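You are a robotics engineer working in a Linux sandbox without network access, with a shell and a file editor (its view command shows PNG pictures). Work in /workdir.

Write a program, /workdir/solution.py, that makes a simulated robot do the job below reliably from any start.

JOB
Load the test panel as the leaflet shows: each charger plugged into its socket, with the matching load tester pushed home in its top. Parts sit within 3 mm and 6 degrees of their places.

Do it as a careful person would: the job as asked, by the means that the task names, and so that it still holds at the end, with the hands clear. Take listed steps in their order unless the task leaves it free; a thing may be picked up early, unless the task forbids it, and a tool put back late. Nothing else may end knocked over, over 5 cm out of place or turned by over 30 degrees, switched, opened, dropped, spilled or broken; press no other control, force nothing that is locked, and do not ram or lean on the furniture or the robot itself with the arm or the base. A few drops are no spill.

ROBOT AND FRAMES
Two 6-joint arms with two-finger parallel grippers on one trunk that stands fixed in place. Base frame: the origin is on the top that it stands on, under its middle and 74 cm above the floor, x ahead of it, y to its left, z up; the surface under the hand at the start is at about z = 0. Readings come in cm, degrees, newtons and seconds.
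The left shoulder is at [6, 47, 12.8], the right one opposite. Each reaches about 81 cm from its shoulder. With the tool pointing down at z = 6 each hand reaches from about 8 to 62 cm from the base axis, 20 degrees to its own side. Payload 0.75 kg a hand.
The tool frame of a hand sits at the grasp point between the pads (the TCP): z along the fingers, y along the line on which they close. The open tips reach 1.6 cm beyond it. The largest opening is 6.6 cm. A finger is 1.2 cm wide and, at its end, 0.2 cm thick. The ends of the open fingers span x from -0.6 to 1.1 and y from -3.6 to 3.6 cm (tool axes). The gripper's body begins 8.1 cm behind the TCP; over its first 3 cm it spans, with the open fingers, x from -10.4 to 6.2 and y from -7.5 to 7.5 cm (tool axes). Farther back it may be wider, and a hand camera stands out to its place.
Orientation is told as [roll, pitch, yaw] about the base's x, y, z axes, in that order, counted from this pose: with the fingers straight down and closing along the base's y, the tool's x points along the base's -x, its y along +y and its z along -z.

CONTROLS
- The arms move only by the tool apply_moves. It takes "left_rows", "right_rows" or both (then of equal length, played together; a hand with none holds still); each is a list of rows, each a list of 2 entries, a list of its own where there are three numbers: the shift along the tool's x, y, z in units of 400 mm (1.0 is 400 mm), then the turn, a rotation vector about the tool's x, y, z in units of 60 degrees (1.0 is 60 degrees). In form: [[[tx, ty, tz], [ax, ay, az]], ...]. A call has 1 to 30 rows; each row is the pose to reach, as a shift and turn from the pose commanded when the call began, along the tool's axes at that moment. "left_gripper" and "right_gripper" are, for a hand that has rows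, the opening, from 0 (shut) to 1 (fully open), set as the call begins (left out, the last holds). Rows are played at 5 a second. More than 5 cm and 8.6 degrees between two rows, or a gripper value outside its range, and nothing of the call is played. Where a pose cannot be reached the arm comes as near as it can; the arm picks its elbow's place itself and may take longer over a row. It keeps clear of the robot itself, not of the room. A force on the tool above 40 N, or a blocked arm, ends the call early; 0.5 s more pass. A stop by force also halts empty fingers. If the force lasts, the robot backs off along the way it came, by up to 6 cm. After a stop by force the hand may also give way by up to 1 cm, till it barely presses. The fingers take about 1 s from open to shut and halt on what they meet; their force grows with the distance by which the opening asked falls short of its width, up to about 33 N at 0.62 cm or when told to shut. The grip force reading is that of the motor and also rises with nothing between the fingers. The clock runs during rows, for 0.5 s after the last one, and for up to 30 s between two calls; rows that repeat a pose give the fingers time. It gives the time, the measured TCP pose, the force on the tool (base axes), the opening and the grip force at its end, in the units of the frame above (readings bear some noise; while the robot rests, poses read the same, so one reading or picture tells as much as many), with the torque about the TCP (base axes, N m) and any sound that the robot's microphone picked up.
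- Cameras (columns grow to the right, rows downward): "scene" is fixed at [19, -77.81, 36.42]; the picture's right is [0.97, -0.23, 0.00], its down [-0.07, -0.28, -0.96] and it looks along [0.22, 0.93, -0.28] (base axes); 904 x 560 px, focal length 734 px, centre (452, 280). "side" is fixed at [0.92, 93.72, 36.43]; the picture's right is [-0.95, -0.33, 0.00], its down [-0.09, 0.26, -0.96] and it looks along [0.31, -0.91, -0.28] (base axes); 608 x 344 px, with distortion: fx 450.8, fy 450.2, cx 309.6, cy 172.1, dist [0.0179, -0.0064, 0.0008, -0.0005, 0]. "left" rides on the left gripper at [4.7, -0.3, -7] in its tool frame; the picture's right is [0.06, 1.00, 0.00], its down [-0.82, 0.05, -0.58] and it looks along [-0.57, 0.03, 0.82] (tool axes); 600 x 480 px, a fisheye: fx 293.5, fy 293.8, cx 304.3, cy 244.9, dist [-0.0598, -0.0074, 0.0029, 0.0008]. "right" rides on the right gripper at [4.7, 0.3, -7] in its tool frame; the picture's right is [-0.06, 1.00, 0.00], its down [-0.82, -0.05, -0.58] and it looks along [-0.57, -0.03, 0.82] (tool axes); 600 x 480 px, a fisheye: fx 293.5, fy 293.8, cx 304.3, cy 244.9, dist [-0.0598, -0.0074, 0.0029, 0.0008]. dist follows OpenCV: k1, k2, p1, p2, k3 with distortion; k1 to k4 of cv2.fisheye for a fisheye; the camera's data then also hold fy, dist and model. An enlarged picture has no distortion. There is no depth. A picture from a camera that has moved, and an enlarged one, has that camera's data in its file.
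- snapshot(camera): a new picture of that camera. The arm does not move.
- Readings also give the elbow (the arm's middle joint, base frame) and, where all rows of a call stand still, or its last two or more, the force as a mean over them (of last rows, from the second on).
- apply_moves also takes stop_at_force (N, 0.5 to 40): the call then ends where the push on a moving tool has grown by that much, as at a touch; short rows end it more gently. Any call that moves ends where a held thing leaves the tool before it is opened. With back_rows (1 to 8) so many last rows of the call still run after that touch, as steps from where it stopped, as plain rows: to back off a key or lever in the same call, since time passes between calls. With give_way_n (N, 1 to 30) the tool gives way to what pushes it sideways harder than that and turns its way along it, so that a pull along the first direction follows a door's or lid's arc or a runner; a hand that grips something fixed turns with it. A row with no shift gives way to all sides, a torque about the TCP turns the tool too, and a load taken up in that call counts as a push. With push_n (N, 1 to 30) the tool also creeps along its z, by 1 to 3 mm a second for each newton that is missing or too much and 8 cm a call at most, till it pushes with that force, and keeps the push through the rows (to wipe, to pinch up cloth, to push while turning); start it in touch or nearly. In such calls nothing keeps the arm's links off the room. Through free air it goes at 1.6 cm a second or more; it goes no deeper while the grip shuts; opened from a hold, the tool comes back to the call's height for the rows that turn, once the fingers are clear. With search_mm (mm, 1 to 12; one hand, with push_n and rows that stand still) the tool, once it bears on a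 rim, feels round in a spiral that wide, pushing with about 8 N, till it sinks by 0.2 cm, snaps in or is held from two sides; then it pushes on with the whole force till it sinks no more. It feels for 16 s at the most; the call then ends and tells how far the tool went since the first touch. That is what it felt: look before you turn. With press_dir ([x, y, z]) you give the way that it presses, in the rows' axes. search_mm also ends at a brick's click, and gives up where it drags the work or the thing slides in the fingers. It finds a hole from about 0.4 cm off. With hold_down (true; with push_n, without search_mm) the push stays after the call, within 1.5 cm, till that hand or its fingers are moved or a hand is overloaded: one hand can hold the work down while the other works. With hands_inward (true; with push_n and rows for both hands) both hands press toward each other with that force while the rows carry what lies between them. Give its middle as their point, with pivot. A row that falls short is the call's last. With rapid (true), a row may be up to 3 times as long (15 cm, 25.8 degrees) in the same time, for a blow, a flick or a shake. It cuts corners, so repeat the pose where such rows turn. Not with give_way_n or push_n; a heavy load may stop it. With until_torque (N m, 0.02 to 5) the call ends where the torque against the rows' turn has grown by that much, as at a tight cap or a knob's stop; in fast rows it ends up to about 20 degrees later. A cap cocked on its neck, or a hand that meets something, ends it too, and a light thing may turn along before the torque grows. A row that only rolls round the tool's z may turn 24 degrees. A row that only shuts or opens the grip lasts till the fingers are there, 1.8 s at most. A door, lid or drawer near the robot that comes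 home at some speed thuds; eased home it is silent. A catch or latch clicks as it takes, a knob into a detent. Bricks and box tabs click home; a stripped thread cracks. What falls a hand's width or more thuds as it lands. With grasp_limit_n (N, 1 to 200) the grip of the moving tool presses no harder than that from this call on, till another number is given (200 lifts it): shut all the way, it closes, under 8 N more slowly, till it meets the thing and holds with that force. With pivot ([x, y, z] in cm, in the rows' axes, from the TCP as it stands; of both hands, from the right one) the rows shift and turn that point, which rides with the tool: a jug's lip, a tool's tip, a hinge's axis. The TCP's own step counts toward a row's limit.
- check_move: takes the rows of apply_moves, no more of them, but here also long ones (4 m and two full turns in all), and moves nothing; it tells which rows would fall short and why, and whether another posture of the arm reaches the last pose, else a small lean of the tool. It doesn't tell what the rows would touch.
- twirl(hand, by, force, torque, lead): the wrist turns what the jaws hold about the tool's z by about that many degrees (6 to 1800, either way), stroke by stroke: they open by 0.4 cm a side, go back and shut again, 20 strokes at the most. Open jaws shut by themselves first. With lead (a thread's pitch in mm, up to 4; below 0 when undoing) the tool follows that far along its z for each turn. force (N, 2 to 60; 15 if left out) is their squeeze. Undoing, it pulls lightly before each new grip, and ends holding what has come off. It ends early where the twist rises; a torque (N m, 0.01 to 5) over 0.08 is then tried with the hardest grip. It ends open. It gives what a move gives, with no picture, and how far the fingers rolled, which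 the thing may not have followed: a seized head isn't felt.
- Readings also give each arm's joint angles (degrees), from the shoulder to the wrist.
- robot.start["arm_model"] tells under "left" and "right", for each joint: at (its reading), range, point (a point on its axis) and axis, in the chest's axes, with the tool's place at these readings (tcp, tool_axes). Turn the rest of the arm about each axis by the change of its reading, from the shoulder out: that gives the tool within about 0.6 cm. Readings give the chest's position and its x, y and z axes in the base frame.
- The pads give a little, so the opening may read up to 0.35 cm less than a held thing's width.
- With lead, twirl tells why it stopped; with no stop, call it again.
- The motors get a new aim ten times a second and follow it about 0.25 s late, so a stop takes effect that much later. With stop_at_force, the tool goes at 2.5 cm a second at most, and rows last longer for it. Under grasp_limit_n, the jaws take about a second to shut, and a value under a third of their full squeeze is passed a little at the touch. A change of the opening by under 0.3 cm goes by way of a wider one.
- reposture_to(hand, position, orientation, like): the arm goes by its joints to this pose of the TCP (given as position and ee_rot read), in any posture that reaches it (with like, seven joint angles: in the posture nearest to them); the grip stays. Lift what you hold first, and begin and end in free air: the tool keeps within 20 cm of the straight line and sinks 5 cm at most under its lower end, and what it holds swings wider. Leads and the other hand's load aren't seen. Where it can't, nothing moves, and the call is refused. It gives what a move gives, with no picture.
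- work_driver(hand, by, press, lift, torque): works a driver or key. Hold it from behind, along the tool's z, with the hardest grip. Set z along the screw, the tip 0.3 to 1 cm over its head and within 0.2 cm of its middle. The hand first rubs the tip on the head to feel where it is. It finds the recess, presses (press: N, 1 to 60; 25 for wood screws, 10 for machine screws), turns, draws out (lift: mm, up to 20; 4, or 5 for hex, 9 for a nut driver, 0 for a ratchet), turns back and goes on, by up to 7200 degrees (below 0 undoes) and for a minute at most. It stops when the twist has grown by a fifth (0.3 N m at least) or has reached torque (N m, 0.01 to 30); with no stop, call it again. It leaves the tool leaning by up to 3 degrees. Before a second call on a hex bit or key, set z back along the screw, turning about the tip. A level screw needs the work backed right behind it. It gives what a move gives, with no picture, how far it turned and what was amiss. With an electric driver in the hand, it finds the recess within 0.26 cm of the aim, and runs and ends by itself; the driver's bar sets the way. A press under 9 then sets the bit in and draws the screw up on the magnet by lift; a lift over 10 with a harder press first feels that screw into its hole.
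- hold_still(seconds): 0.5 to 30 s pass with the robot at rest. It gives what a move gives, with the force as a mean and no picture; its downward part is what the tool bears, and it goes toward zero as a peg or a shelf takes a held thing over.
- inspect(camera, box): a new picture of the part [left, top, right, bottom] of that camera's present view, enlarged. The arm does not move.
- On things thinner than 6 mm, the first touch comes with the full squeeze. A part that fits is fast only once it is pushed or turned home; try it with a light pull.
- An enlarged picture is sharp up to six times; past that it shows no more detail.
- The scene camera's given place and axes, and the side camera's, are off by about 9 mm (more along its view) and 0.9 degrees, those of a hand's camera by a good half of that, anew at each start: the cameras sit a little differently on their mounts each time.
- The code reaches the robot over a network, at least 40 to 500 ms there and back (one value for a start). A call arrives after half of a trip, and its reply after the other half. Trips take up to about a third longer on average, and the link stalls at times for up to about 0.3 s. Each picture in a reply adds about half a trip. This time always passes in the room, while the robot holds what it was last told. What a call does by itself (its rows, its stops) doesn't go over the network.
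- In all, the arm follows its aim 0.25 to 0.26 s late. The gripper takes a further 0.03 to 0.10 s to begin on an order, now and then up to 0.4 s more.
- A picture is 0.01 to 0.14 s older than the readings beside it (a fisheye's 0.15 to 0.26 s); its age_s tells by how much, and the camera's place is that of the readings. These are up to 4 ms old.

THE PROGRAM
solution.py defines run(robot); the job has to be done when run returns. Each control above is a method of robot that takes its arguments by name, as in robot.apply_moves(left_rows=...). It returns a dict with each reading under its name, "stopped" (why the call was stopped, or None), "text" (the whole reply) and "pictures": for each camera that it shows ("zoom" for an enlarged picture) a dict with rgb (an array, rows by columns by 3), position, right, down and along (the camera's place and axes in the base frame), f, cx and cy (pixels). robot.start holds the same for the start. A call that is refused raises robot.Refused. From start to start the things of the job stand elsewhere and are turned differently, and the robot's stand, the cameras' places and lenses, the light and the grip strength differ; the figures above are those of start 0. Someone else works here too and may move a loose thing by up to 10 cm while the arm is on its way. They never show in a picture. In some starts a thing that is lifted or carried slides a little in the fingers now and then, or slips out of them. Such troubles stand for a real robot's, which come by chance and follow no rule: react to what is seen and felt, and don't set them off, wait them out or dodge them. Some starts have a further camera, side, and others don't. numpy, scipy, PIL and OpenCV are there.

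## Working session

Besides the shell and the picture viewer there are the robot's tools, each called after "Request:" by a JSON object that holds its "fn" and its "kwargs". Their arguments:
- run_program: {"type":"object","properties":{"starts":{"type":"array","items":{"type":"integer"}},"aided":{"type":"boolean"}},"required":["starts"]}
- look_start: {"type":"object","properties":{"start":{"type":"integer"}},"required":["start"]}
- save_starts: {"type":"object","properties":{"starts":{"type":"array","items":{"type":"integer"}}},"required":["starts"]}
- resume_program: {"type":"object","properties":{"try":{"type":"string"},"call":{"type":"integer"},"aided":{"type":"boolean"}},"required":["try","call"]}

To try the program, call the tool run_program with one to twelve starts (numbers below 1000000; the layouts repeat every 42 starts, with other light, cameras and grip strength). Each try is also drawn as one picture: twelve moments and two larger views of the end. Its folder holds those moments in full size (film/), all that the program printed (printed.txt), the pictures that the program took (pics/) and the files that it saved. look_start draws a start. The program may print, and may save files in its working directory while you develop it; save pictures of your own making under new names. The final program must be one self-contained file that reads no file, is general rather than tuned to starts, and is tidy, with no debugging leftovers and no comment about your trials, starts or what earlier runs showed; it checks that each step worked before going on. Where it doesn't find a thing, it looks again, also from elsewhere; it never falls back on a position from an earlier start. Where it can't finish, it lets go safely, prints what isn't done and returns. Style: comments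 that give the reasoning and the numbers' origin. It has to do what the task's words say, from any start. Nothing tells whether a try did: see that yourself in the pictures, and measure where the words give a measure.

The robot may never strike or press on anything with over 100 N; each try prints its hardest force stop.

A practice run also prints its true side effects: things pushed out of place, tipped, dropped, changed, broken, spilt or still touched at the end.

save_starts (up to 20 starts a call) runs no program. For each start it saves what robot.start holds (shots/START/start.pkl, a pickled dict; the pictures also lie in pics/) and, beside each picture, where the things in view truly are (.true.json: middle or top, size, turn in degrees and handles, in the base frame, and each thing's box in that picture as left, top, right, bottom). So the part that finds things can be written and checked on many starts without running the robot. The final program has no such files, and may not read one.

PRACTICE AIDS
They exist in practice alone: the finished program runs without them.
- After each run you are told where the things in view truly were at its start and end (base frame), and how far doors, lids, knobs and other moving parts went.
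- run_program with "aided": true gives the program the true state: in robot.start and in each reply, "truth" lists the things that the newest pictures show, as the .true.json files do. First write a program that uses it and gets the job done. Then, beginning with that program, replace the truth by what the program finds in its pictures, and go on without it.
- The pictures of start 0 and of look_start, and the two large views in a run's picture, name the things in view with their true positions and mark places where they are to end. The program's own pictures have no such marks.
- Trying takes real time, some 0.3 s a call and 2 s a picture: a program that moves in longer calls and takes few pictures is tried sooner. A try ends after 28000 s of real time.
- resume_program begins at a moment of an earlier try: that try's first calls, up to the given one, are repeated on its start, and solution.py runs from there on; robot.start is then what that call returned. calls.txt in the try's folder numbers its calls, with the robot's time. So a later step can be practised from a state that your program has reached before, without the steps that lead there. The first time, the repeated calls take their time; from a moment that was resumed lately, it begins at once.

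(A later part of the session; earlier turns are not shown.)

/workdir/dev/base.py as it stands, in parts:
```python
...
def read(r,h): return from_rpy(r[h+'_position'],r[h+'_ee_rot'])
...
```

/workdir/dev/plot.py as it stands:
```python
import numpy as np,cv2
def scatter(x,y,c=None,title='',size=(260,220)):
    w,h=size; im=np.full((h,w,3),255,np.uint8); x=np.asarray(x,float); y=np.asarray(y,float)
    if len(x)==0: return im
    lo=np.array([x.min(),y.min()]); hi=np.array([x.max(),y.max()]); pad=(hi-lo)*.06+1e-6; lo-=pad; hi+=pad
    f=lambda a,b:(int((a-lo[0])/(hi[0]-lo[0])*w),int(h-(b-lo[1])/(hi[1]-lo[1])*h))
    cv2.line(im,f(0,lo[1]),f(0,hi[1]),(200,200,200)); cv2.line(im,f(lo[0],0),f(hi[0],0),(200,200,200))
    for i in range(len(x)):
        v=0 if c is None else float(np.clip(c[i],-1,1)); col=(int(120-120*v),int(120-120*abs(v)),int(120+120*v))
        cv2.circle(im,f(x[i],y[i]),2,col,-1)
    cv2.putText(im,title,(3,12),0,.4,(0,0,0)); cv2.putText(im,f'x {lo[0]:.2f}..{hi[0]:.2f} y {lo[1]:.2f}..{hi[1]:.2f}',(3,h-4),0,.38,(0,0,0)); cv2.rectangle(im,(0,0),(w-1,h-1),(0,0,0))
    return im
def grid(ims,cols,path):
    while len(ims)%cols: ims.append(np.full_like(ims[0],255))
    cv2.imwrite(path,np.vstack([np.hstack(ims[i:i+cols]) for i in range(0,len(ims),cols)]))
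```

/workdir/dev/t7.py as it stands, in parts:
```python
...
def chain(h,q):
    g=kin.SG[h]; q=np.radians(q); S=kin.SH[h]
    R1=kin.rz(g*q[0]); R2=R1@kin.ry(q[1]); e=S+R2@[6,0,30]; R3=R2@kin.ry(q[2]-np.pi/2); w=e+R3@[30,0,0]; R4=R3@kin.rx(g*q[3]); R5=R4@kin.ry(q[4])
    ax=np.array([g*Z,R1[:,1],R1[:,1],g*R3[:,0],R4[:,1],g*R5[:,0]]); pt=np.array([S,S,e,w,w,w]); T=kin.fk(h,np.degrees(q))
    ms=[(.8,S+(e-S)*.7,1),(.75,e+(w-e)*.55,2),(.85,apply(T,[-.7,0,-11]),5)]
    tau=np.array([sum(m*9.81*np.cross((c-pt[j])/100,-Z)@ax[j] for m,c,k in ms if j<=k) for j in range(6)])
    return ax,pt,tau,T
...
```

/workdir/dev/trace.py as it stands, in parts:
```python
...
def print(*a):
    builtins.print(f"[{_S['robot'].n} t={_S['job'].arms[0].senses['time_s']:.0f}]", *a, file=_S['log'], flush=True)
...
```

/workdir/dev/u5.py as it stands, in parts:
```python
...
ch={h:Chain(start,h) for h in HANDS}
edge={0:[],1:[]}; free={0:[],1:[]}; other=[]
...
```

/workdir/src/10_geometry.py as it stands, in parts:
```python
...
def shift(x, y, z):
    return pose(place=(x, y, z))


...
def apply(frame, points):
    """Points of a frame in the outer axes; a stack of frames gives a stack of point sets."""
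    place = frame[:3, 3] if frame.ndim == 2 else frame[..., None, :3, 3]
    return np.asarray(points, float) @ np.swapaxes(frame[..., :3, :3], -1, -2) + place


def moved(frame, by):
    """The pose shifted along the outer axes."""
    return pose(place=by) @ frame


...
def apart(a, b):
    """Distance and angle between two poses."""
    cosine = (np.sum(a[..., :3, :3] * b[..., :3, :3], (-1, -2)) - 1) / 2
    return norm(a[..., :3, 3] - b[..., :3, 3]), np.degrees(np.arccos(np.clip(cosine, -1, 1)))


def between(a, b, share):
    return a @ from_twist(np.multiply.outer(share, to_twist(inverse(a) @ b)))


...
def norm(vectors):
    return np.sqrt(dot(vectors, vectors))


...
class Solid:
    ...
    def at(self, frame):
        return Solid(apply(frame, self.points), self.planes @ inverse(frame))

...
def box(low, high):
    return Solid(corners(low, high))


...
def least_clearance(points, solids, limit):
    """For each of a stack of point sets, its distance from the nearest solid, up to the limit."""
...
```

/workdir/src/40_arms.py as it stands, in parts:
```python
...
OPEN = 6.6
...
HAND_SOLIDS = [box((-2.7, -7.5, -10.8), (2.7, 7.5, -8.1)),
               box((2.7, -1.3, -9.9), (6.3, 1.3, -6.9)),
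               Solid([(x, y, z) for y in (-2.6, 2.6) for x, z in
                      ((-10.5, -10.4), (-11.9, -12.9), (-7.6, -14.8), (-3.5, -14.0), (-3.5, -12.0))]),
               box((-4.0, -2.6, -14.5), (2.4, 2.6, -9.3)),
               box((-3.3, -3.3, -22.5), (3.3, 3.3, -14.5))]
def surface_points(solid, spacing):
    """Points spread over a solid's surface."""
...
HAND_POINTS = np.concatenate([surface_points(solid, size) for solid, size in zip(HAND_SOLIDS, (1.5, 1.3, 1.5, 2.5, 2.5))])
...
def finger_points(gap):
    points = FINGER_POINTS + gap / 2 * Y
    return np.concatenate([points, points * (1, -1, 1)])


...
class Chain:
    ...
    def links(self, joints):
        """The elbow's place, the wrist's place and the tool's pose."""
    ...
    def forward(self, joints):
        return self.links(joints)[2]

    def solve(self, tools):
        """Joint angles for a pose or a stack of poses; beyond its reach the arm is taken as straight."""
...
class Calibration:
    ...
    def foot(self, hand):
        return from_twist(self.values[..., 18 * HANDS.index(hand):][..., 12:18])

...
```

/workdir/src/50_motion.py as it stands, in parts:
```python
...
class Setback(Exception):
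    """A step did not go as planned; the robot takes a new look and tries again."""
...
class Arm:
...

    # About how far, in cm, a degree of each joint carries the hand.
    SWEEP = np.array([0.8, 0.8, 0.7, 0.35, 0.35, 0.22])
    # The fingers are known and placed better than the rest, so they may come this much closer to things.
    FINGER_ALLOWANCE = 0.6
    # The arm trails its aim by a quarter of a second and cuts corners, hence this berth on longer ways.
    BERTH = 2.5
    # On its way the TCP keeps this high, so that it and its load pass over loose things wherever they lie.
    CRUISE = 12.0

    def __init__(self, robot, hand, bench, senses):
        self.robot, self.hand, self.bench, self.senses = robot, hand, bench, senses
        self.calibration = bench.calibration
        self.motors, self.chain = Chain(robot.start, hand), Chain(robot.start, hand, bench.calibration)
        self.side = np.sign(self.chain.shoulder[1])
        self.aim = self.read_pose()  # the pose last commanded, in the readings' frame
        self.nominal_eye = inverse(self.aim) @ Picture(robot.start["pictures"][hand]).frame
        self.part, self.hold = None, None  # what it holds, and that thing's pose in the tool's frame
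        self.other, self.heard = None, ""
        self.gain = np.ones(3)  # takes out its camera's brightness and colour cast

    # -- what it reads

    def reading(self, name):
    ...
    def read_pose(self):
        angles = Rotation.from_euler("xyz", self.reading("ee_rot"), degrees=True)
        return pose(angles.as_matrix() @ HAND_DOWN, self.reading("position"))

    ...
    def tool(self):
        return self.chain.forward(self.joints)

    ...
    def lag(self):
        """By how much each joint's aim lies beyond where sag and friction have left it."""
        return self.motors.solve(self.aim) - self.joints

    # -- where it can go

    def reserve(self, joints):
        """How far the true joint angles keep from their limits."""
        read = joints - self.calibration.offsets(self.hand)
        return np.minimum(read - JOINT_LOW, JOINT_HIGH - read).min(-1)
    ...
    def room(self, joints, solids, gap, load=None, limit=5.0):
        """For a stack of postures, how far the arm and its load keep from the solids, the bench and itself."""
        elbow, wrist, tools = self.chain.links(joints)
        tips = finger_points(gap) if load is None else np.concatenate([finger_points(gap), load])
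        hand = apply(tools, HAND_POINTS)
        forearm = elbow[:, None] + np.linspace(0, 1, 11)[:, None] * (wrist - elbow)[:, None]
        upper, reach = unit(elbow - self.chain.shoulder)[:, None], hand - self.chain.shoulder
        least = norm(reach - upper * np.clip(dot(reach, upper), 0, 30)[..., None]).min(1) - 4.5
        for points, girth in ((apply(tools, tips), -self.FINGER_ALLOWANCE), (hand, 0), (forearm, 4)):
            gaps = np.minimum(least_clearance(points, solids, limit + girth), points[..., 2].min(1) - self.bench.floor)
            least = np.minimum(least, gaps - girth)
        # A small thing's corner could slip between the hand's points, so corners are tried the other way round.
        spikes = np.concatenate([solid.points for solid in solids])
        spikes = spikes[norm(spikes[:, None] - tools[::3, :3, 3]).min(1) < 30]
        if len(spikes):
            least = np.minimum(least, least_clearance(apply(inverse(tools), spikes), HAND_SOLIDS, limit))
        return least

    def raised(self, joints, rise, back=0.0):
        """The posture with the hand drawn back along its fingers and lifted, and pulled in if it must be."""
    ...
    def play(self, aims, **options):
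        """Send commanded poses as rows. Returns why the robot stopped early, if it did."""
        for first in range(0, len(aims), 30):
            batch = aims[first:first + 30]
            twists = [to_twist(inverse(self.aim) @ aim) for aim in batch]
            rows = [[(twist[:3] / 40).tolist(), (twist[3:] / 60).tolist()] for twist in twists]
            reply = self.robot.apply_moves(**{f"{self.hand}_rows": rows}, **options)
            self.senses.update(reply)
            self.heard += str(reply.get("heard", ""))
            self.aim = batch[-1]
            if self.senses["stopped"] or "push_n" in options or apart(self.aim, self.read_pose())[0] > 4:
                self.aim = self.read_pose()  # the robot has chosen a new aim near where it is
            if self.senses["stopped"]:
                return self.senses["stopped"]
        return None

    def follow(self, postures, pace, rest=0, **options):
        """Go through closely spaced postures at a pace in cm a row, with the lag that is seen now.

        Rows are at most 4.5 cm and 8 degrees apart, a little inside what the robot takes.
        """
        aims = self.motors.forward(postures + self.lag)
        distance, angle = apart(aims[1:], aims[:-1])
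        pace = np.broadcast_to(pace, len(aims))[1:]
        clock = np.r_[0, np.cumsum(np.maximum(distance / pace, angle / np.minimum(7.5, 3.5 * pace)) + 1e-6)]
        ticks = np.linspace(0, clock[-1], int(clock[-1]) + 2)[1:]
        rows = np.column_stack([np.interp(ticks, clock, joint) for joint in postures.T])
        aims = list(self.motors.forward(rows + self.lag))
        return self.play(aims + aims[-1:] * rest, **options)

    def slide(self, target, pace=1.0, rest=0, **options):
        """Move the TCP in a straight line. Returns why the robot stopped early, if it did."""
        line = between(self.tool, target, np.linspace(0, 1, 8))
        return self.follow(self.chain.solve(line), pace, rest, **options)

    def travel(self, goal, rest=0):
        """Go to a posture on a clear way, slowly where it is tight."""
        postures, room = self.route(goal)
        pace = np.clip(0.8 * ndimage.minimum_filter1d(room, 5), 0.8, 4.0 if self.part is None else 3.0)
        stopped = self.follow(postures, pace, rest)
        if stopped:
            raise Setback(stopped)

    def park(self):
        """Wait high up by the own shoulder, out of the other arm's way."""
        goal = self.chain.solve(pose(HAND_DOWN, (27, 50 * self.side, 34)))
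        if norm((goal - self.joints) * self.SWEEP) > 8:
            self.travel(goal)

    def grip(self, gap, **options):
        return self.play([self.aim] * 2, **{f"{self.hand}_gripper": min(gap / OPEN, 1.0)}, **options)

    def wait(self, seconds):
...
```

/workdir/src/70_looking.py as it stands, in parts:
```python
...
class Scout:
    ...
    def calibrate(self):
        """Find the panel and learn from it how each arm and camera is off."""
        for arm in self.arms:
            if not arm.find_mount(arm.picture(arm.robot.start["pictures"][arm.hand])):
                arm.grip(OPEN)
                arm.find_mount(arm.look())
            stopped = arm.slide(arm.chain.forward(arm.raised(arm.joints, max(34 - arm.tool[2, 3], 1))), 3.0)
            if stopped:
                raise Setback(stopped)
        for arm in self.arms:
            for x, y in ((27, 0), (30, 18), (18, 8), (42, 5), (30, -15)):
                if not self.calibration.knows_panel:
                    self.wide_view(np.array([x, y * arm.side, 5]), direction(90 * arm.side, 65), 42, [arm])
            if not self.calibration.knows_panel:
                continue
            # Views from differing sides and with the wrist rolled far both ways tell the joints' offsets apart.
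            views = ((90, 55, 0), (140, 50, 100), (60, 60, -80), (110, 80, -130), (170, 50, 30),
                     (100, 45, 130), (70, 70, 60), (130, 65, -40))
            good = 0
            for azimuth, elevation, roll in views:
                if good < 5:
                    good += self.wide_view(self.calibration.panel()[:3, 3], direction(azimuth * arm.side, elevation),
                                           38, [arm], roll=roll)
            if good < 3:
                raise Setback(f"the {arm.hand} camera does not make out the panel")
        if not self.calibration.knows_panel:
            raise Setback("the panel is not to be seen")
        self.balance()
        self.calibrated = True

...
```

View /workdir/tmp/u2.png

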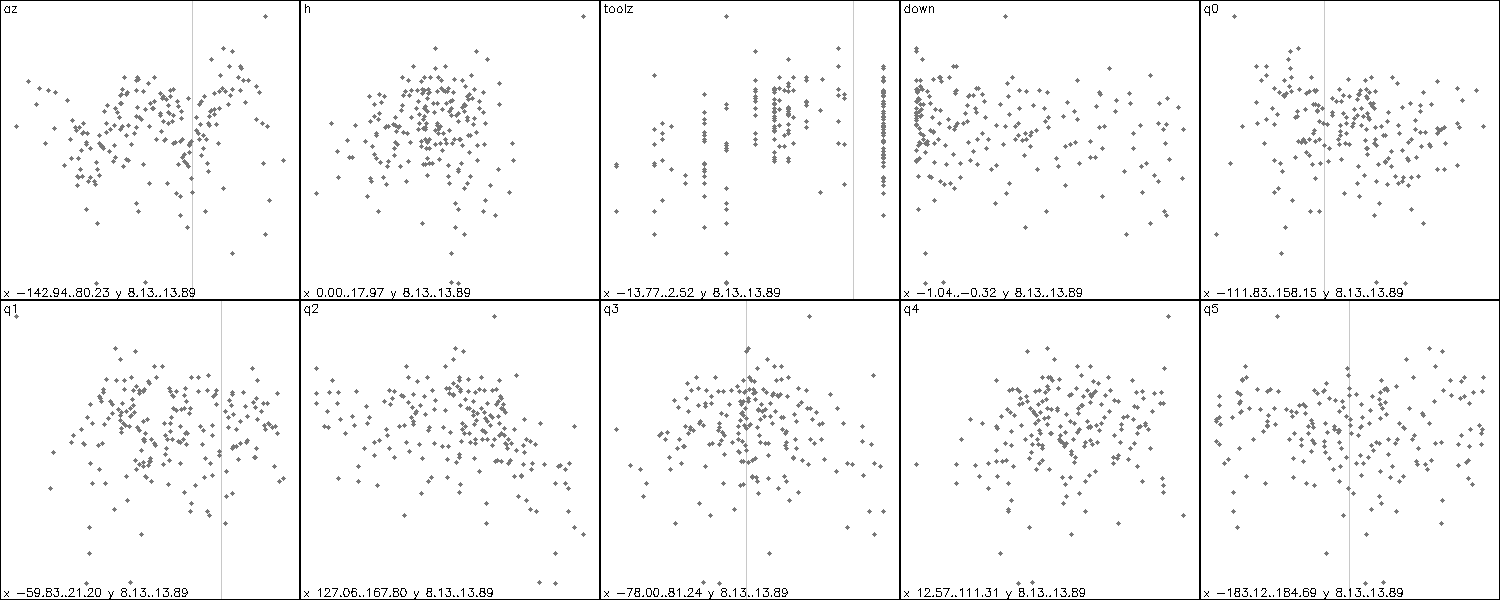

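```bash
cd /workdir; cat > dev/u7.py <<'EOF'
__name__='x'
exec(open('/workdir/dev/u5.py').read())
from scipy.optimize import least_squares
Ts=np.array([moved(T,-ch[h].shoulder*(1,1,0)) for h,T in edge[0]]); Fs=np.array([moved(T,-ch[h].shoulder*(1,1,0)) for h,T in free[0]])
def dbox(p,A): return norm(np.maximum(np.abs(A-np.r_[p[0],0,0])-np.r_[p[1],p[2],p[3]],0)).min(1)
for name,P in dict(fingers=finger_points(6.6),rail=np.concatenate([finger_points(6.6),surface_points(HAND_SOLIDS[0],1.5)]),all=np.concatenate([finger_points(6.6),HAND_POINTS])).items():
    E=apply(Ts,P); r=least_squares(lambda p:dbox(p,E)-p[4],[0,5,5,7,5.],loss='soft_l1',f_scale=.3,bounds=([-3,0,0,0,1],[3,9,9,12,12])); print(name,r.x,np.percentile(dbox(r.x,E)-r.x[4],[0,2,10,50,90,98,100]))
def rods(p,T):
    t=np.linspace(0,1,8)[:,None]; a=p[5:8]+t*(p[8:11]-p[5:8]); A=np.concatenate([a,a*(1,-1,1)])
    b=np.c_[np.full(7,p[11]),np.linspace(-1,1,7)*p[12],np.full(7,p[13])]; c=np.c_[np.linspace(p[15],p[16],6),np.zeros(6),np.full(6,p[17])]
    return np.array([dbox(p,apply(T,A))-p[4],dbox(p,apply(T,b))-p[14],dbox(p,apply(T,c))-p[18]])
p0=np.array([0,5,5,7,6, 0,3.5,1,0,5,-6, 0,6,-9.5,7, 3,-8,-12,7.])
r=least_squares(lambda p:np.r_[rods(p,Ts).min(0),.05*(p-p0)],p0,loss='soft_l1',f_scale=.2); d=rods(r.x,Ts); print(r.x,np.percentile(d.min(0),[0,2,10,50,90,98,100]),np.bincount(d.argmin(0)))
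EOF
python3 dev/u7.py
```

```text
fingers [-0.42  2.91  2.02  5.76  8.52] [-1.69 -1.22 -0.55 -0.01  0.78  2.98  7.09]
rail [-0.74  3.77  2.41  5.79  7.86] [-2.31 -1.41 -0.68  0.    0.63  2.01  5.89]
all [-0.5   4.26  2.92  5.4   7.18] [-3.09 -1.76 -0.86 -0.    0.56  1.14  3.3 ]
[ -0.38   3.65   2.51   5.62   8.59   0.05   3.28   0.78   1.76   5.27  -4.31  -0.59   4.09  -7.87  11.18   5.24 -10.85 -11.78   9.39] [-1.55 -1.17 -0.58 -0.01  0.61  1.03  2.91] [140  53  10]
```

```bash
cd /workdir; python3 - <<'EOF'
import re
def sub(path,old,new,count=1):
    s=open(path).read(); assert old in s,(path,old); open(path,'w').write(s.replace(old,new,count))
p='src/50_motion.py'
sub(p,'''    CRUISE = 12.0

''','''    CRUISE = 12.0
    # Friction holds a joint till its aim has passed it by this much. These are the least values that the
    # readings show; the shoulder has more for each cm of reach, and sags by as much again.
    STICK, STICK_PER_CM = np.array([0.05, 0.45, 0.4, 0.05, 0.2, 0.1]), np.array([0, 0.011, 0, 0, 0, 0])
    # As check_move tells, the robot stops its hand about this far from a box round the arm's foot.
    GUARD, GUARDED = 7.2, box((-4.8, -3, 0), (3.8, 3, 5.4))

''')
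sub(p,'''        self.aim = self.read_pose()  # the pose last commanded, in the readings' frame
        self.nominal_eye''','''        self.foot = self.GUARDED.at(shift(*self.chain.shoulder[:2], 0))
        self.reset_aim()
        self.nominal_eye''')
sub(p,'''        return self.motors.solve(self.aim) - self.joints

''','''        return self.motors.solve(self.aim) - self.joints

    def reset_aim(self):
        self.aim = self.read_pose()  # the pose last commanded, in the readings' frame
        self.ways, self.lead = np.zeros(6), np.zeros(6)  # how each joint last turned, and its aim's lead for that

''')
sub(p,'''        for points, girth in ((apply(tools, tips), -self.FINGER_ALLOWANCE), (hand, 0), (forearm, 4)):
            gaps = np.minimum(least_clearance(points, solids, limit + girth), points[..., 2].min(1) - self.bench.floor)
            least = np.minimum(least, gaps - girth)
''','''        for points, girth in ((tips, -self.FINGER_ALLOWANCE), (hand, 0), (forearm, 4)):
            gaps = np.minimum(least_clearance(points, solids, limit + girth), points[..., 2].min(1) - self.bench.floor)
            least = np.minimum(least, gaps - girth)
        for points in (apply(tools, finger_points(gap)), hand):
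            least = np.minimum(least, least_clearance(points, [self.foot], limit + self.GUARD) - self.GUARD)
''')
sub(p,'''        tips = finger_points(gap) if load is None else np.concatenate([finger_points(gap), load])
''','''        tips = apply(tools, finger_points(gap) if load is None else np.concatenate([finger_points(gap), load]))
''')
a=open(p).read(); i=a.index('            self.aim = batch[-1]\n'); j=a.index('    def travel(')
a=a[:i]+'''            self.aim = batch[-1]
            short = reply.get(f"{self.hand} hand out of reach, approached as far as the arm can")
            if reply["stopped"] or short or "push_n" in options:
                self.reset_aim()  # the robot has chosen a new aim near where it is
                return reply["stopped"] or short
        return None

    def follow(self, postures, pace, rest=0):
        """Go through closely spaced postures at a pace in cm a row.

        Each joint's aim leads it by what its friction takes, on top of whatever other lag is seen now.
        Rows are at most 4.5 cm and 7.5 degrees apart, a little inside what the robot takes.
        """
        ways = [self.ways]
        for step in np.diff(postures, axis=0):
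            ways.append(np.where(np.abs(step) > 0.035, np.sign(step), ways[-1]))
        load = np.outer(norm((self.chain.links(postures)[1] - self.chain.shoulder)[:, :2]), self.STICK_PER_CM)
        leads = ways * (self.STICK + load) - load
        leads[0] = self.lead
        path = postures + self.lag - self.lead + leads
        self.ways, self.lead = ways[-1], leads[-1]
        aims = self.motors.forward(path)
        distance, angle = apart(aims[1:], aims[:-1])
        pace = np.broadcast_to(pace, len(aims))[1:]
        clock = np.r_[0, np.cumsum(np.maximum(distance / pace, angle / np.minimum(7.5, 3.5 * pace)) + 1e-6)]
        ticks = np.linspace(0, clock[-1], int(clock[-1]) + 2)[1:]
        aims = list(self.motors.forward(np.column_stack([np.interp(ticks, clock, joint) for joint in path.T])))
        stopped = self.play(aims + aims[-1:] * rest)
        if stopped:
            raise Setback(f"the {self.hand} arm was stopped: {stopped}")

    def slide(self, target, tolerance=np.inf, pace=0.8):
        """Move the TCP in a straight line, and on while friction leaves it short. Returns by how much it misses."""
        for _ in range(3):
            self.follow(self.chain.solve(between(self.tool, target, np.linspace(0, 1, 8))), pace)
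            miss = apart(self.tool, target)[0]
            if miss < tolerance:
                break
        return miss

'''+a[j:]
open(p,'w').write(a)
sub(p,'''        stopped = self.follow(postures, pace, rest)
        if stopped:
            raise Setback(stopped)
''','''        self.follow(postures, pace, rest)
''')
sub(p,'''    def grip(self, gap, **options):
        return self.play([self.aim] * 2, **{f"{self.hand}_gripper": min(gap / OPEN, 1.0)}, **options)
''','''    def grip(self, gap):
        self.play([self.aim] * 2, **{f"{self.hand}_gripper": min(float(gap) / OPEN, 1.0)})
''')
p='src/70_looking.py'
sub(p,'''            stopped = arm.slide(arm.chain.forward(arm.raised(arm.joints, max(34 - arm.tool[2, 3], 1))), 3.0)
            if stopped:
                raise Setback(stopped)
''','''            arm.slide(arm.chain.forward(arm.raised(arm.joints, max(34 - arm.tool[2, 3], 1))), pace=3.0)
''')
EOF
cat src/20_pictures.py
```

```text
# ---------------------------------------------------------------- pictures and model fitting

BRIGHT, DARK, ANY, BODY = range(4)  # what lies on the inner side of a model edge
BOX_EDGES = np.array([signs for signs in itertools.product((-1, 0, 1), repeat=3) if signs.count(0) == 1])


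class Picture:
    """A picture with its lens, its camera's pose and the solids that stand in its way."""

    def __init__(self, data, frame=None, blockers=()):
        self.raw = data["rgb"]
        self.rgb = self.raw.astype(np.float32)
        self.size = np.array(self.rgb.shape[1::-1])
        self.focal = np.array([data["f"], data.get("fy", data["f"])])
        self.centre = np.array([data["cx"], data["cy"]]) - 0.5  # arrays count from a pixel's middle
        self.fisheye = data["dist"] if data.get("model") == "fisheye" else None
        u, _, v = np.linalg.svd(np.column_stack([data["right"], data["down"], data["along"]]))
        self.frame = pose(u @ v, data["position"]) if frame is None else frame
        self.blockers = list(blockers)

    @property
    def eye(self):
        return self.frame[:3, 3]

    def _spread(self, angle):
        square, (k1, k2, k3, k4) = angle * angle, self.fisheye
        return 1 + square * (k1 + square * (k2 + square * (k3 + square * k4)))

    def project(self, points):
        local = (points - self.eye) @ self.frame[:3, :3]
        if self.fisheye is None:
            flat = local[..., :2] / np.maximum(local[..., 2:], 1e-2)
        else:
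            radius = norm(local[..., :2])[..., None] + 1e-9
            angle = np.minimum(np.arctan2(radius, local[..., 2:]), 1.5)
            flat = local[..., :2] * (angle * self._spread(angle) / radius)
        return flat * self.focal + self.centre

    def rays(self, pixels):
        flat = (np.asarray(pixels, float) - self.centre) / self.focal
        if self.fisheye is None:
            local = unit(np.concatenate([flat, np.ones_like(flat[..., :1])], -1))
        else:
            radius = norm(flat)[..., None] + 1e-9
            angle = radius
            for _ in range(6):
                angle = radius / self._spread(angle)
            local = np.concatenate([flat / radius * np.sin(angle), np.cos(angle)], -1)
        return local @ self.frame[:3, :3].T

    def on_level(self, pixels, height):
        rays = self.rays(pixels)
        return self.eye + rays * (height - self.eye[2]) / np.minimum(rays[..., 2:], -1e-3)

    def sample(self, pixels, image=None):
        image = self.rgb if image is None else image
        flat = pixels.reshape(-1, 2).astype(np.float32)
        grid = np.resize(flat, (len(flat) // 512 + 1, 512, 2))  # remap takes only short rows
        values = cv2.remap(image, grid, None, cv2.INTER_LINEAR, borderMode=cv2.BORDER_REPLICATE)
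        return values.reshape((-1,) + image.shape[2:])[:len(flat)].reshape(pixels.shape[:-1] + image.shape[2:])

    def frames(self, pixels, border=2):
        """Whether the pixels lie in the picture; a fisheye's is a circle of about 295 px."""
        inside = np.all((pixels > border) & (pixels < self.size - 1 - border), -1)
        return inside if self.fisheye is None else inside & (norm(pixels - self.centre) < 288 - border)

    def shows(self, points, margin=0.12):
        seen = self.frames(self.project(points))
        for solid in self.blockers:
            seen[seen] = ~solid.hides(self.eye, points[seen], margin)
        return seen

    def among(self, solids, middle, radius):
        """The picture with those of its own blockers and of the solids that can hide the given ball."""
        view = copy.copy(self)
        view.blockers = [solid for solid in self.blockers + solids if solid.hides(self.eye, middle, radius)]
        return view


class Edges:
    """Points on a model's edges, each with the edge's direction, its outer side and its kind."""

    def __init__(self, eye, spacing=0.15):
        self.eye, self.spacing, self.rows = eye, spacing, [np.zeros((0, 10))]

    def add(self, points, along, outward, kind):
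        rows = np.empty((len(points), 10))
        rows[:, :3], rows[:, 3:6], rows[:, 6:9], rows[:, 9] = points, along, outward, kind
        self.rows.append(rows)

    def lines(self, starts, ends, outwards, kind):
        runs = ends - starts
        counts = np.maximum(norm(runs) / self.spacing, 2).astype(int)
        line = np.repeat(np.arange(len(counts)), counts)
        share = (np.arange(len(line)) - (np.cumsum(counts) - counts)[line] + 0.5) / counts[line]
        self.add(starts[line] + share[:, None] * runs[line], unit(runs)[line], outwards[line], kind)

    def faces(self, middle, normal):
        return unit(self.eye - middle) @ normal > 0.2

    def circle(self, middle, radius, kind):
        """A circle that faces up."""
        if self.faces(middle, Z):
            angles = np.linspace(0, 2 * np.pi, max(12, int(2 * np.pi * radius / self.spacing)), endpoint=False)
            outward = np.outer(np.cos(angles), X) + np.outer(np.sin(angles), Y)
            self.add(middle + radius * outward, np.cross(Z, outward), outward, kind)

    def rectangle(self, middle, half_u, half_v, kind):
        """A flat mark; it faces along u x v."""
        if self.faces(middle, unit(np.cross(half_u, half_v))):
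            sides = np.array([half_u, -half_u, half_v, -half_v])
            self.lines(middle + sides - 0.85 * sides[::-1], middle + sides + 0.85 * sides[::-1], unit(sides), kind)

    def rods(self, middles, halves, radius, kind, quadrants=0):
        """The lines where the view grazes round rods, or one quarter of each."""
        axes, views = unit(halves), self.eye - middles
        views = views - axes * dot(views, axes)[:, None]
        cosines = np.minimum(radius / norm(views), 1)[:, None]
        across = np.cross(axes, unit(views)) * np.sqrt(1 - cosines ** 2)
        normals = unit(views) * cosines + np.stack([across, -across])
        sides, rods = np.nonzero(np.all(normals * quadrants >= -1e-9, -1))
        touches = middles[rods] + radius * normals[sides, rods]
        self.lines(touches - halves[rods], touches + halves[rods], normals[sides, rods], kind)

    def block(self, middle, half, radius, kind):
        """The outline of a box with rounded edges."""
        core = np.asarray(half) - radius
        self.rods(middle + BOX_EDGES * core, (BOX_EDGES == 0) * core, radius, kind, BOX_EDGES)

    def table(self):
        return np.concatenate(self.rows)


def tint(rgb):
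    """Log colour less its mean, which shade leaves alone, and that mean."""
    logs = np.log(rgb + 12.0)
    level = logs.mean(-1)
    return logs - level[..., None], level


def edge_evidence(picture, pixels, normals, kinds, reach, likeness):
    """For each edge point, how strongly the picture shows such an edge at each offset across it."""
    step = max(0.5, reach / 16)
    offsets = np.arange(-reach - 4 * step, reach + 4.1 * step, step)
    line = pixels[:, None] + offsets[:, None] * normals[:, None]
    aside = normals[:, None, ::-1] * (1, -1) * max(1.0, step)
    colours = (picture.sample(line - aside) + picture.sample(line) + picture.sample(line + aside)) / 3
    wide = 2 if step < 0.75 else 1
    before, after = colours[:, 4 - wide:-4 - wide], colours[:, 4 + wide:-4 + wide]
    change = (after - before) / ((after + before).mean(-1, keepdims=True) / 2 + 40)
    strength = norm(change) / np.sqrt(3)
    strength = np.where((kinds == BRIGHT)[:, None], np.maximum(-change.mean(-1), 0), strength)
    strength = np.where((kinds == DARK)[:, None], np.maximum(change.mean(-1), 0), strength)
    # Only the crests count, and they are placed between the samples by a parabola.
    left, here, right = strength[:, :-2], strength[:, 1:-1], strength[:, 2:]
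    crest = (here >= left) & (here > right) & (here > 0.025)
    where = offsets[5:-5] + step * np.clip(0.5 * (left - right) / (left - 2 * here + right - 1e-9), -1, 1)
    score = np.where(crest, here / (here + 0.15), 0) * (here / (strength.max(1, keepdims=True) + 1e-6)) ** 0.5
    if likeness is not None:
        like = likeness(colours)
        gate = (0.03 + like[:, 1:-9]) * (1.15 - like[:, 9:-1])
        score = np.where((kinds == BODY)[:, None], score * gate, score)
    return where, score


class Fit:
    """A fitted pose, the share of the visible edges that the picture bears out, and the pose's spread."""

    def __init__(self, frame, support=0.0, count=0, covariance=np.eye(6) * 1e4):
        self.frame, self.support, self.count, self.covariance = frame, support, count, covariance

    def evidence(self):
        """How significantly the support exceeds what clutter gives a wrong pose."""
        return (self.support - 0.35) * np.sqrt(self.count)


def fit(pictures, model, guess, pivot, spread, reaches, prior=None):
    """Move a model till its edges lie on the pictures' edges.

    The pose may leave the prior (the guess, if none is given) by about `spread`: three shifts and
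    three turns in the axes of the pose `pivot`. `reaches` are how far, in cm at the model, edges are
    sought in each round. All edges within reach pull, the nearer and stronger ones more, so that a
    shadow or a highlight beside the true edge loses as the reach shrinks.
    """
    prior = guess if prior is None else prior
    rest = inverse(pivot) @ prior
    twist = to_twist(inverse(pivot) @ guess @ inverse(rest))
    stiffness = np.diag(1 / np.square(spread))
    nudges = np.repeat([0.01, 0.05], 3)
    result = Fit(guess)
    for reach in reaches:
        frame, nudged = (pivot @ from_twist(twist + extra) @ rest for extra in (0, np.diag(nudges)))
        slopes, places, scores, widths, floors = [], [], [], [], []
        for picture in pictures:
            rows = model.edges(apply(inverse(frame), picture.eye))
            rows = rows[picture.shows(apply(frame, rows[:, :3]))]
            if len(rows) < 3:
                continue
            points = apply(frame, rows[:, :3])
            pixels = picture.project(points)
            along = picture.project(points + 0.01 * rows[:, 3:6] @ frame[:3, :3].T) - pixels
            outward = picture.project(points + 0.01 * rows[:, 6:9] @ frame[:3, :3].T) - pixels
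            normals = unit(along[:, ::-1] * (1, -1))
            normals *= np.sign(dot(normals, outward))[:, None]
            scale = picture.focal[0] / np.median(norm(points - picture.eye))
            width = max(reach * scale, 2.5)
            where, score = edge_evidence(picture, pixels, normals, rows[:, 9], width,
                                         model.likeness(picture, frame))
            score[~picture.frames(pixels, width)] = 0
            padding = ((0, 0), (0, 48 - where.shape[1]))
            places.append(np.pad(where, padding))
            scores.append(np.pad(score, padding))
            slopes.append(dot(picture.project(apply(nudged, rows[:, :3])) - pixels, normals).T / nudges)
            widths.append(np.full(len(rows), width))
            # Neighbouring points share the model's own error of some 0.02 cm, so each counts for less.
            floors.append(np.full(len(rows), np.hypot(1.0, 0.06 * scale)))
        if not slopes:
            return Fit(frame)
        slopes, places, scores, widths, floors = map(np.concatenate, (slopes, places, scores, widths, floors))
        change = np.zeros(6)
        for share in (0.6, 0.5, 0.4, 0.33, 0.27, 0.22):
            sigma = np.maximum(share * widths, 0.8)
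            now = slopes @ change
            pull = scores * np.exp(-0.5 * ((places - now[:, None]) / sigma[:, None]) ** 2)
            total = pull.sum(1)
            target = (pull * places).sum(1) / (total + 1e-9)
            weight = total / (total + 0.12) / (floors ** 2 + sigma ** 2)
            normal = (slopes.T * weight) @ slopes + stiffness
            change = np.linalg.solve(normal, (slopes.T * weight) @ target - stiffness @ twist)
        twist = twist + change
        result = Fit(pivot @ from_twist(twist) @ rest, float(np.mean(total / (total + 0.12))), len(total),
                     np.linalg.inv(normal))
    return result
```

```bash
cd /workdir; sed -n '/^class Sight/,$p' src/60_finding.py
```

```text
class Sight:
    """A picture sorted into paints, leaving out what the known things hide or could be taken for."""

    STEP = 4  # pixels to a cell of the coarse maps

    def __init__(self, picture, bench, without=()):
        self.picture, self.maps, self.solids, self.props = picture, {}, bench.solids(without), bench.props(without)
        columns, rows = (np.arange(0, size, self.STEP) for size in picture.size)
        pixels = np.stack(np.meshgrid(columns, rows), -1).astype(float)
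        far = picture.eye + 200 * picture.rays(pixels)
        self.depth = np.full(pixels.shape[:2], 200, np.float32)

        def clear_of(solids):
            depth = np.min([200 * solid.entry(picture.eye, far, 0.25) for solid in solids], 0)
            np.minimum(self.depth, depth, out=self.depth)
            return depth > 200
        clear = picture.frames(pixels) & clear_of(picture.blockers + [bench.furniture["leaflet"]])
        self.usable = dict.fromkeys(PAINTS, clear)
        on_panel = apply(inverse(bench.calibration.panel()), picture.on_level(pixels, PANEL_HEIGHT))[..., :2]
        discs = norm(on_panel[..., None, :] - np.array(SOCKETS)[:, :2]).min(-1) < DISC_RADIUS + 0.3
        sides = ~clear_of([bench.panel_solid()]) & np.any(np.abs(on_panel) > PANEL_HALF - 0.3, -1)
        self.usable["white"] = clear & ~discs
        self.usable["black"] = clear & ~sides & clear_of(bench.robot + [bench.furniture[name] for name in ("tray", "rack")])
        for part in bench.parts:
            if part not in without:
                self.usable[part.model.colour] = self.usable[part.model.colour] & clear_of(part.solids())

    def rate(self, points, colours, blur=0.1):
        """For each colour, how much each point shows it and how far the picture can tell; the blur is in cm."""
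        picture = self.picture
        pixels, distances = picture.project(points), norm(points - picture.eye)
        blur = max(round(blur * picture.focal[0] / distances.mean()), 0.7)
        in_front = picture.sample(pixels / self.STEP, self.depth) > distances - 0.5
        for colour in colours:
            if colour not in self.maps:
                usable = cv2.warpAffine(self.usable[colour].astype(np.float32), self.STEP * np.eye(2, 3), picture.size)
                self.maps[colour] = np.dstack([usable * PAINTS[colour](picture.rgb), usable]).astype(np.float16)
            if (colour, blur) not in self.maps:
                self.maps[colour, blur] = cv2.GaussianBlur(self.maps[colour].astype(np.float32), (0, 0), blur)
        return np.array([np.moveaxis(picture.sample(pixels, self.maps[colour, blur]), -1, 0) * in_front
                         for colour in colours])


def likely_places(sights, bench, colours):
    """For each colour, places that show it from every side, the likeliest first.

    Only places close enough above the bench or a thing for a part to lie there are tried.
    """
    grid = np.stack([level_grid(BENCH_LOW, BENCH_HIGH, height, 0.7) for height in np.arange(0.7, 13, 1.1)], 2)
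    points = grid.reshape(-1, 1, 3)
    possible = np.minimum(least_clearance(points, bench.props(), 4), points[:, 0, 2] + 1) < 4
    possible &= least_clearance(points, bench.robot + [bench.furniture["wall"]], 2) > 1
    places = []
    for painted, known in sum(sight.rate(points[possible, 0], colours) for sight in sights):
        share = np.zeros(len(points))
        share[possible] = (painted / (known + 0.7)) ** 3
        share = ndimage.gaussian_filter(share.reshape(grid.shape[:3]), (1, 1, 0.6), mode="constant")
        places.append([grid[top] for top in peaks(share, 5, (9, 9, 9)) if share[top] > 0.03])
    return places


def silhouette(sights, model, frames, place):
    """For a pose or a stack of poses, the painted and the whole area that the body covers in the pictures."""
    points = apply(frames, model.skin)
    patches = model.patches @ np.swapaxes(frames[..., :3, :3], -1, -2)
    total = 0
    for sight in sights:
        ways = (sight.picture.eye - points) / norm(sight.picture.eye - place)
        area = np.maximum(dot(patches, ways), 0) / norm(ways) ** 3
        total = total + np.sum(area * sight.rate(points, [model.colour], 0.14 * model.half[1])[0], -1)
    return total


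def varied(sights, place, colour, count):
    """Up to so many of the sights that show a place, the nearest first and from differing sides."""
    block = place + corners((-1.5, -1.5, 0), (1.5, 1.5, 1.5))
    worth = np.array([sight.rate(block, [colour])[0, 1].mean() for sight in sights])
    ways = np.array([sight.picture.eye - place for sight in sights])
    worth = worth * (worth > 0.3) / norm(ways)
    chosen = []
    while len(chosen) < count and worth.max() > 0:
        chosen.append(sights[np.argmax(worth)])
        worth = worth * np.minimum(angle_between(ways, ways[np.argmax(worth)]) / 40, 1).round(2)
    return chosen


def climb(sights, model, frames, freedom):
    """Let poses climb to their best silhouettes, by shifts and turns in the base's axes. The best come first."""
    place = frames[0, :3, 3]
    for size, share in ((1, 1), (1, 1), (0.7, 0.6), (0.6, 0.6), (0.5, 0.7), (0.4, 1), (0.3, 1)):
        steps = (size * np.diag(np.repeat([0.6, 16], 3)))[freedom]
        nudges = from_twist(np.vstack([steps[:1] * 0, steps, -steps]))
        tried = pose(nudges[:, :3, :3] @ frames[:, None, :3, :3], frames[:, None, :3, 3] + nudges[:, :3, 3])
        painted, whole = silhouette(sights, model, tried, place)
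        scores = painted - 0.4 * whole
        up, down = np.split(scores[:, 1:] - scores[:, :1], 2, 1)
        step = 0.8 * np.clip((up - down) / np.maximum(-2 * (up + down), 1e-3), -1, 1) @ steps  # a parabola's top
        frames = pose(turn(step[:, 3:]) @ frames[:, :3, :3], frames[:, :3, 3] + step[:, :3])
        frames = frames[np.argsort(-scores.max(1))[:max(3, int(share * len(frames)))]]
    return frames


def resting_guesses(sights, model, place):
    """The best silhouette for each way that a box can rest: upright, flat and on its edge."""
    return [climb(sights, model, moved(spin(Z, np.arange(0, 180, 22.5)) @ rest, place), [0, 1, 2, 5])[0]
            for rest in (pose(), spin(Y, 90), spin(X, 90))]


def leaning_guesses(sights, model, place, resting):
    """The three best silhouettes among leaning poses that differ from the resting ones."""
    leaning = spin(Z, np.arange(0, 360, 30))[:, None] @ np.array([spin(Y, 45), spin(X, 45), spin(X, 45) @ spin(Y, 90)])
    guesses = []
    for frame in climb(sights, model, np.concatenate([resting, moved(leaning.reshape(-1, 4, 4), place)]), range(6)):
        if all(np.abs(np.diag(frame.T @ other)[:3]).min() < 0.98 for other in resting + guesses):
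            guesses.append(frame)
    return guesses[:3]


def unrest(model, frame, props):
    """By how much, beyond the fit's own error, a part would float, or sink into the bench or the panel."""
    body, points = apply(frame, model.body.points), apply(frame, np.concatenate([model.points, model.skin]))
    floats = min(points[:, 2].min(), least_clearance(points[None], props, 5)[0])
    sinks = -min(points[:, 2].min(), props[0].clearance(body).min())
    return max(floats - 0.4, sinks - 0.4, 0)


class Find:
    """Where a part seems to be.

    `merit` is the edges' support, cut down if the outline is not filled with the part's paint: parts
    reach 0.5 to 0.85. `lead` is how much better the edges bear out this pose than any with the stem
    pointing another way; shadows and print have next to none.
    """

    def __init__(self, frame, merit=0.0, lead=0.0):
        self.frame, self.merit, self.lead = frame, merit, lead

    def sure(self):
        return self.merit > 0.48 and self.lead > 1.0


def locate(sights, model, place, hint=None):
    """The best pose of a part near a place, however it lies.

    The hint is tried first, then resting poses, then leaning ones, till one fits well. The edges decide
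    among them: they tell the width from the height and the stem's end from the other.
    """
    sights = varied(sights, place, model.colour, 6)
    if len(sights) < 2:
        return Find(shift(*place), 0.3)  # too little seen to say either way
    views, fits = [sight.picture.among(sight.solids, place, 6) for sight in sights], []

    def settle(guesses):
        """Fit from each guess, and tell the best fit so far."""
        for guess in guesses:
            found = fit(views, model, guess, guess, [1, 1, 1, 15, 15, 15], [0.6, 0.45, 0.3])
            fits.append((found.evidence() - 3 * unrest(model, found.frame, sights[0].props), found))
        fits.sort(key=lambda pair: -pair[0])
        return fits[0][1]
    if hint is None or settle([hint]).support < 0.68:
        resting = resting_guesses(sights, model, place)
        if settle(resting + [resting[1] @ spin(X, 90)]).support < 0.68:
            settle(leaning_guesses(sights, model, place, resting))
            settle([found.frame @ spin(X, 180) for _, found in fits[:3]])
    settle(fits[0][1].frame @ spin(X, [90, 180, 270]))
    best = settle([fits[0][1].frame])
    rival = max([score for score, found in fits if angle_between(found.frame[:3, 2], best.frame[:3, 2]) > 30] + [0])
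    painted, whole = silhouette(sights, model, best.frame, place)
    return Find(best.frame, best.support * min(painted / (whole + 5) / 0.62, 1), fits[0][0] - rival)
```

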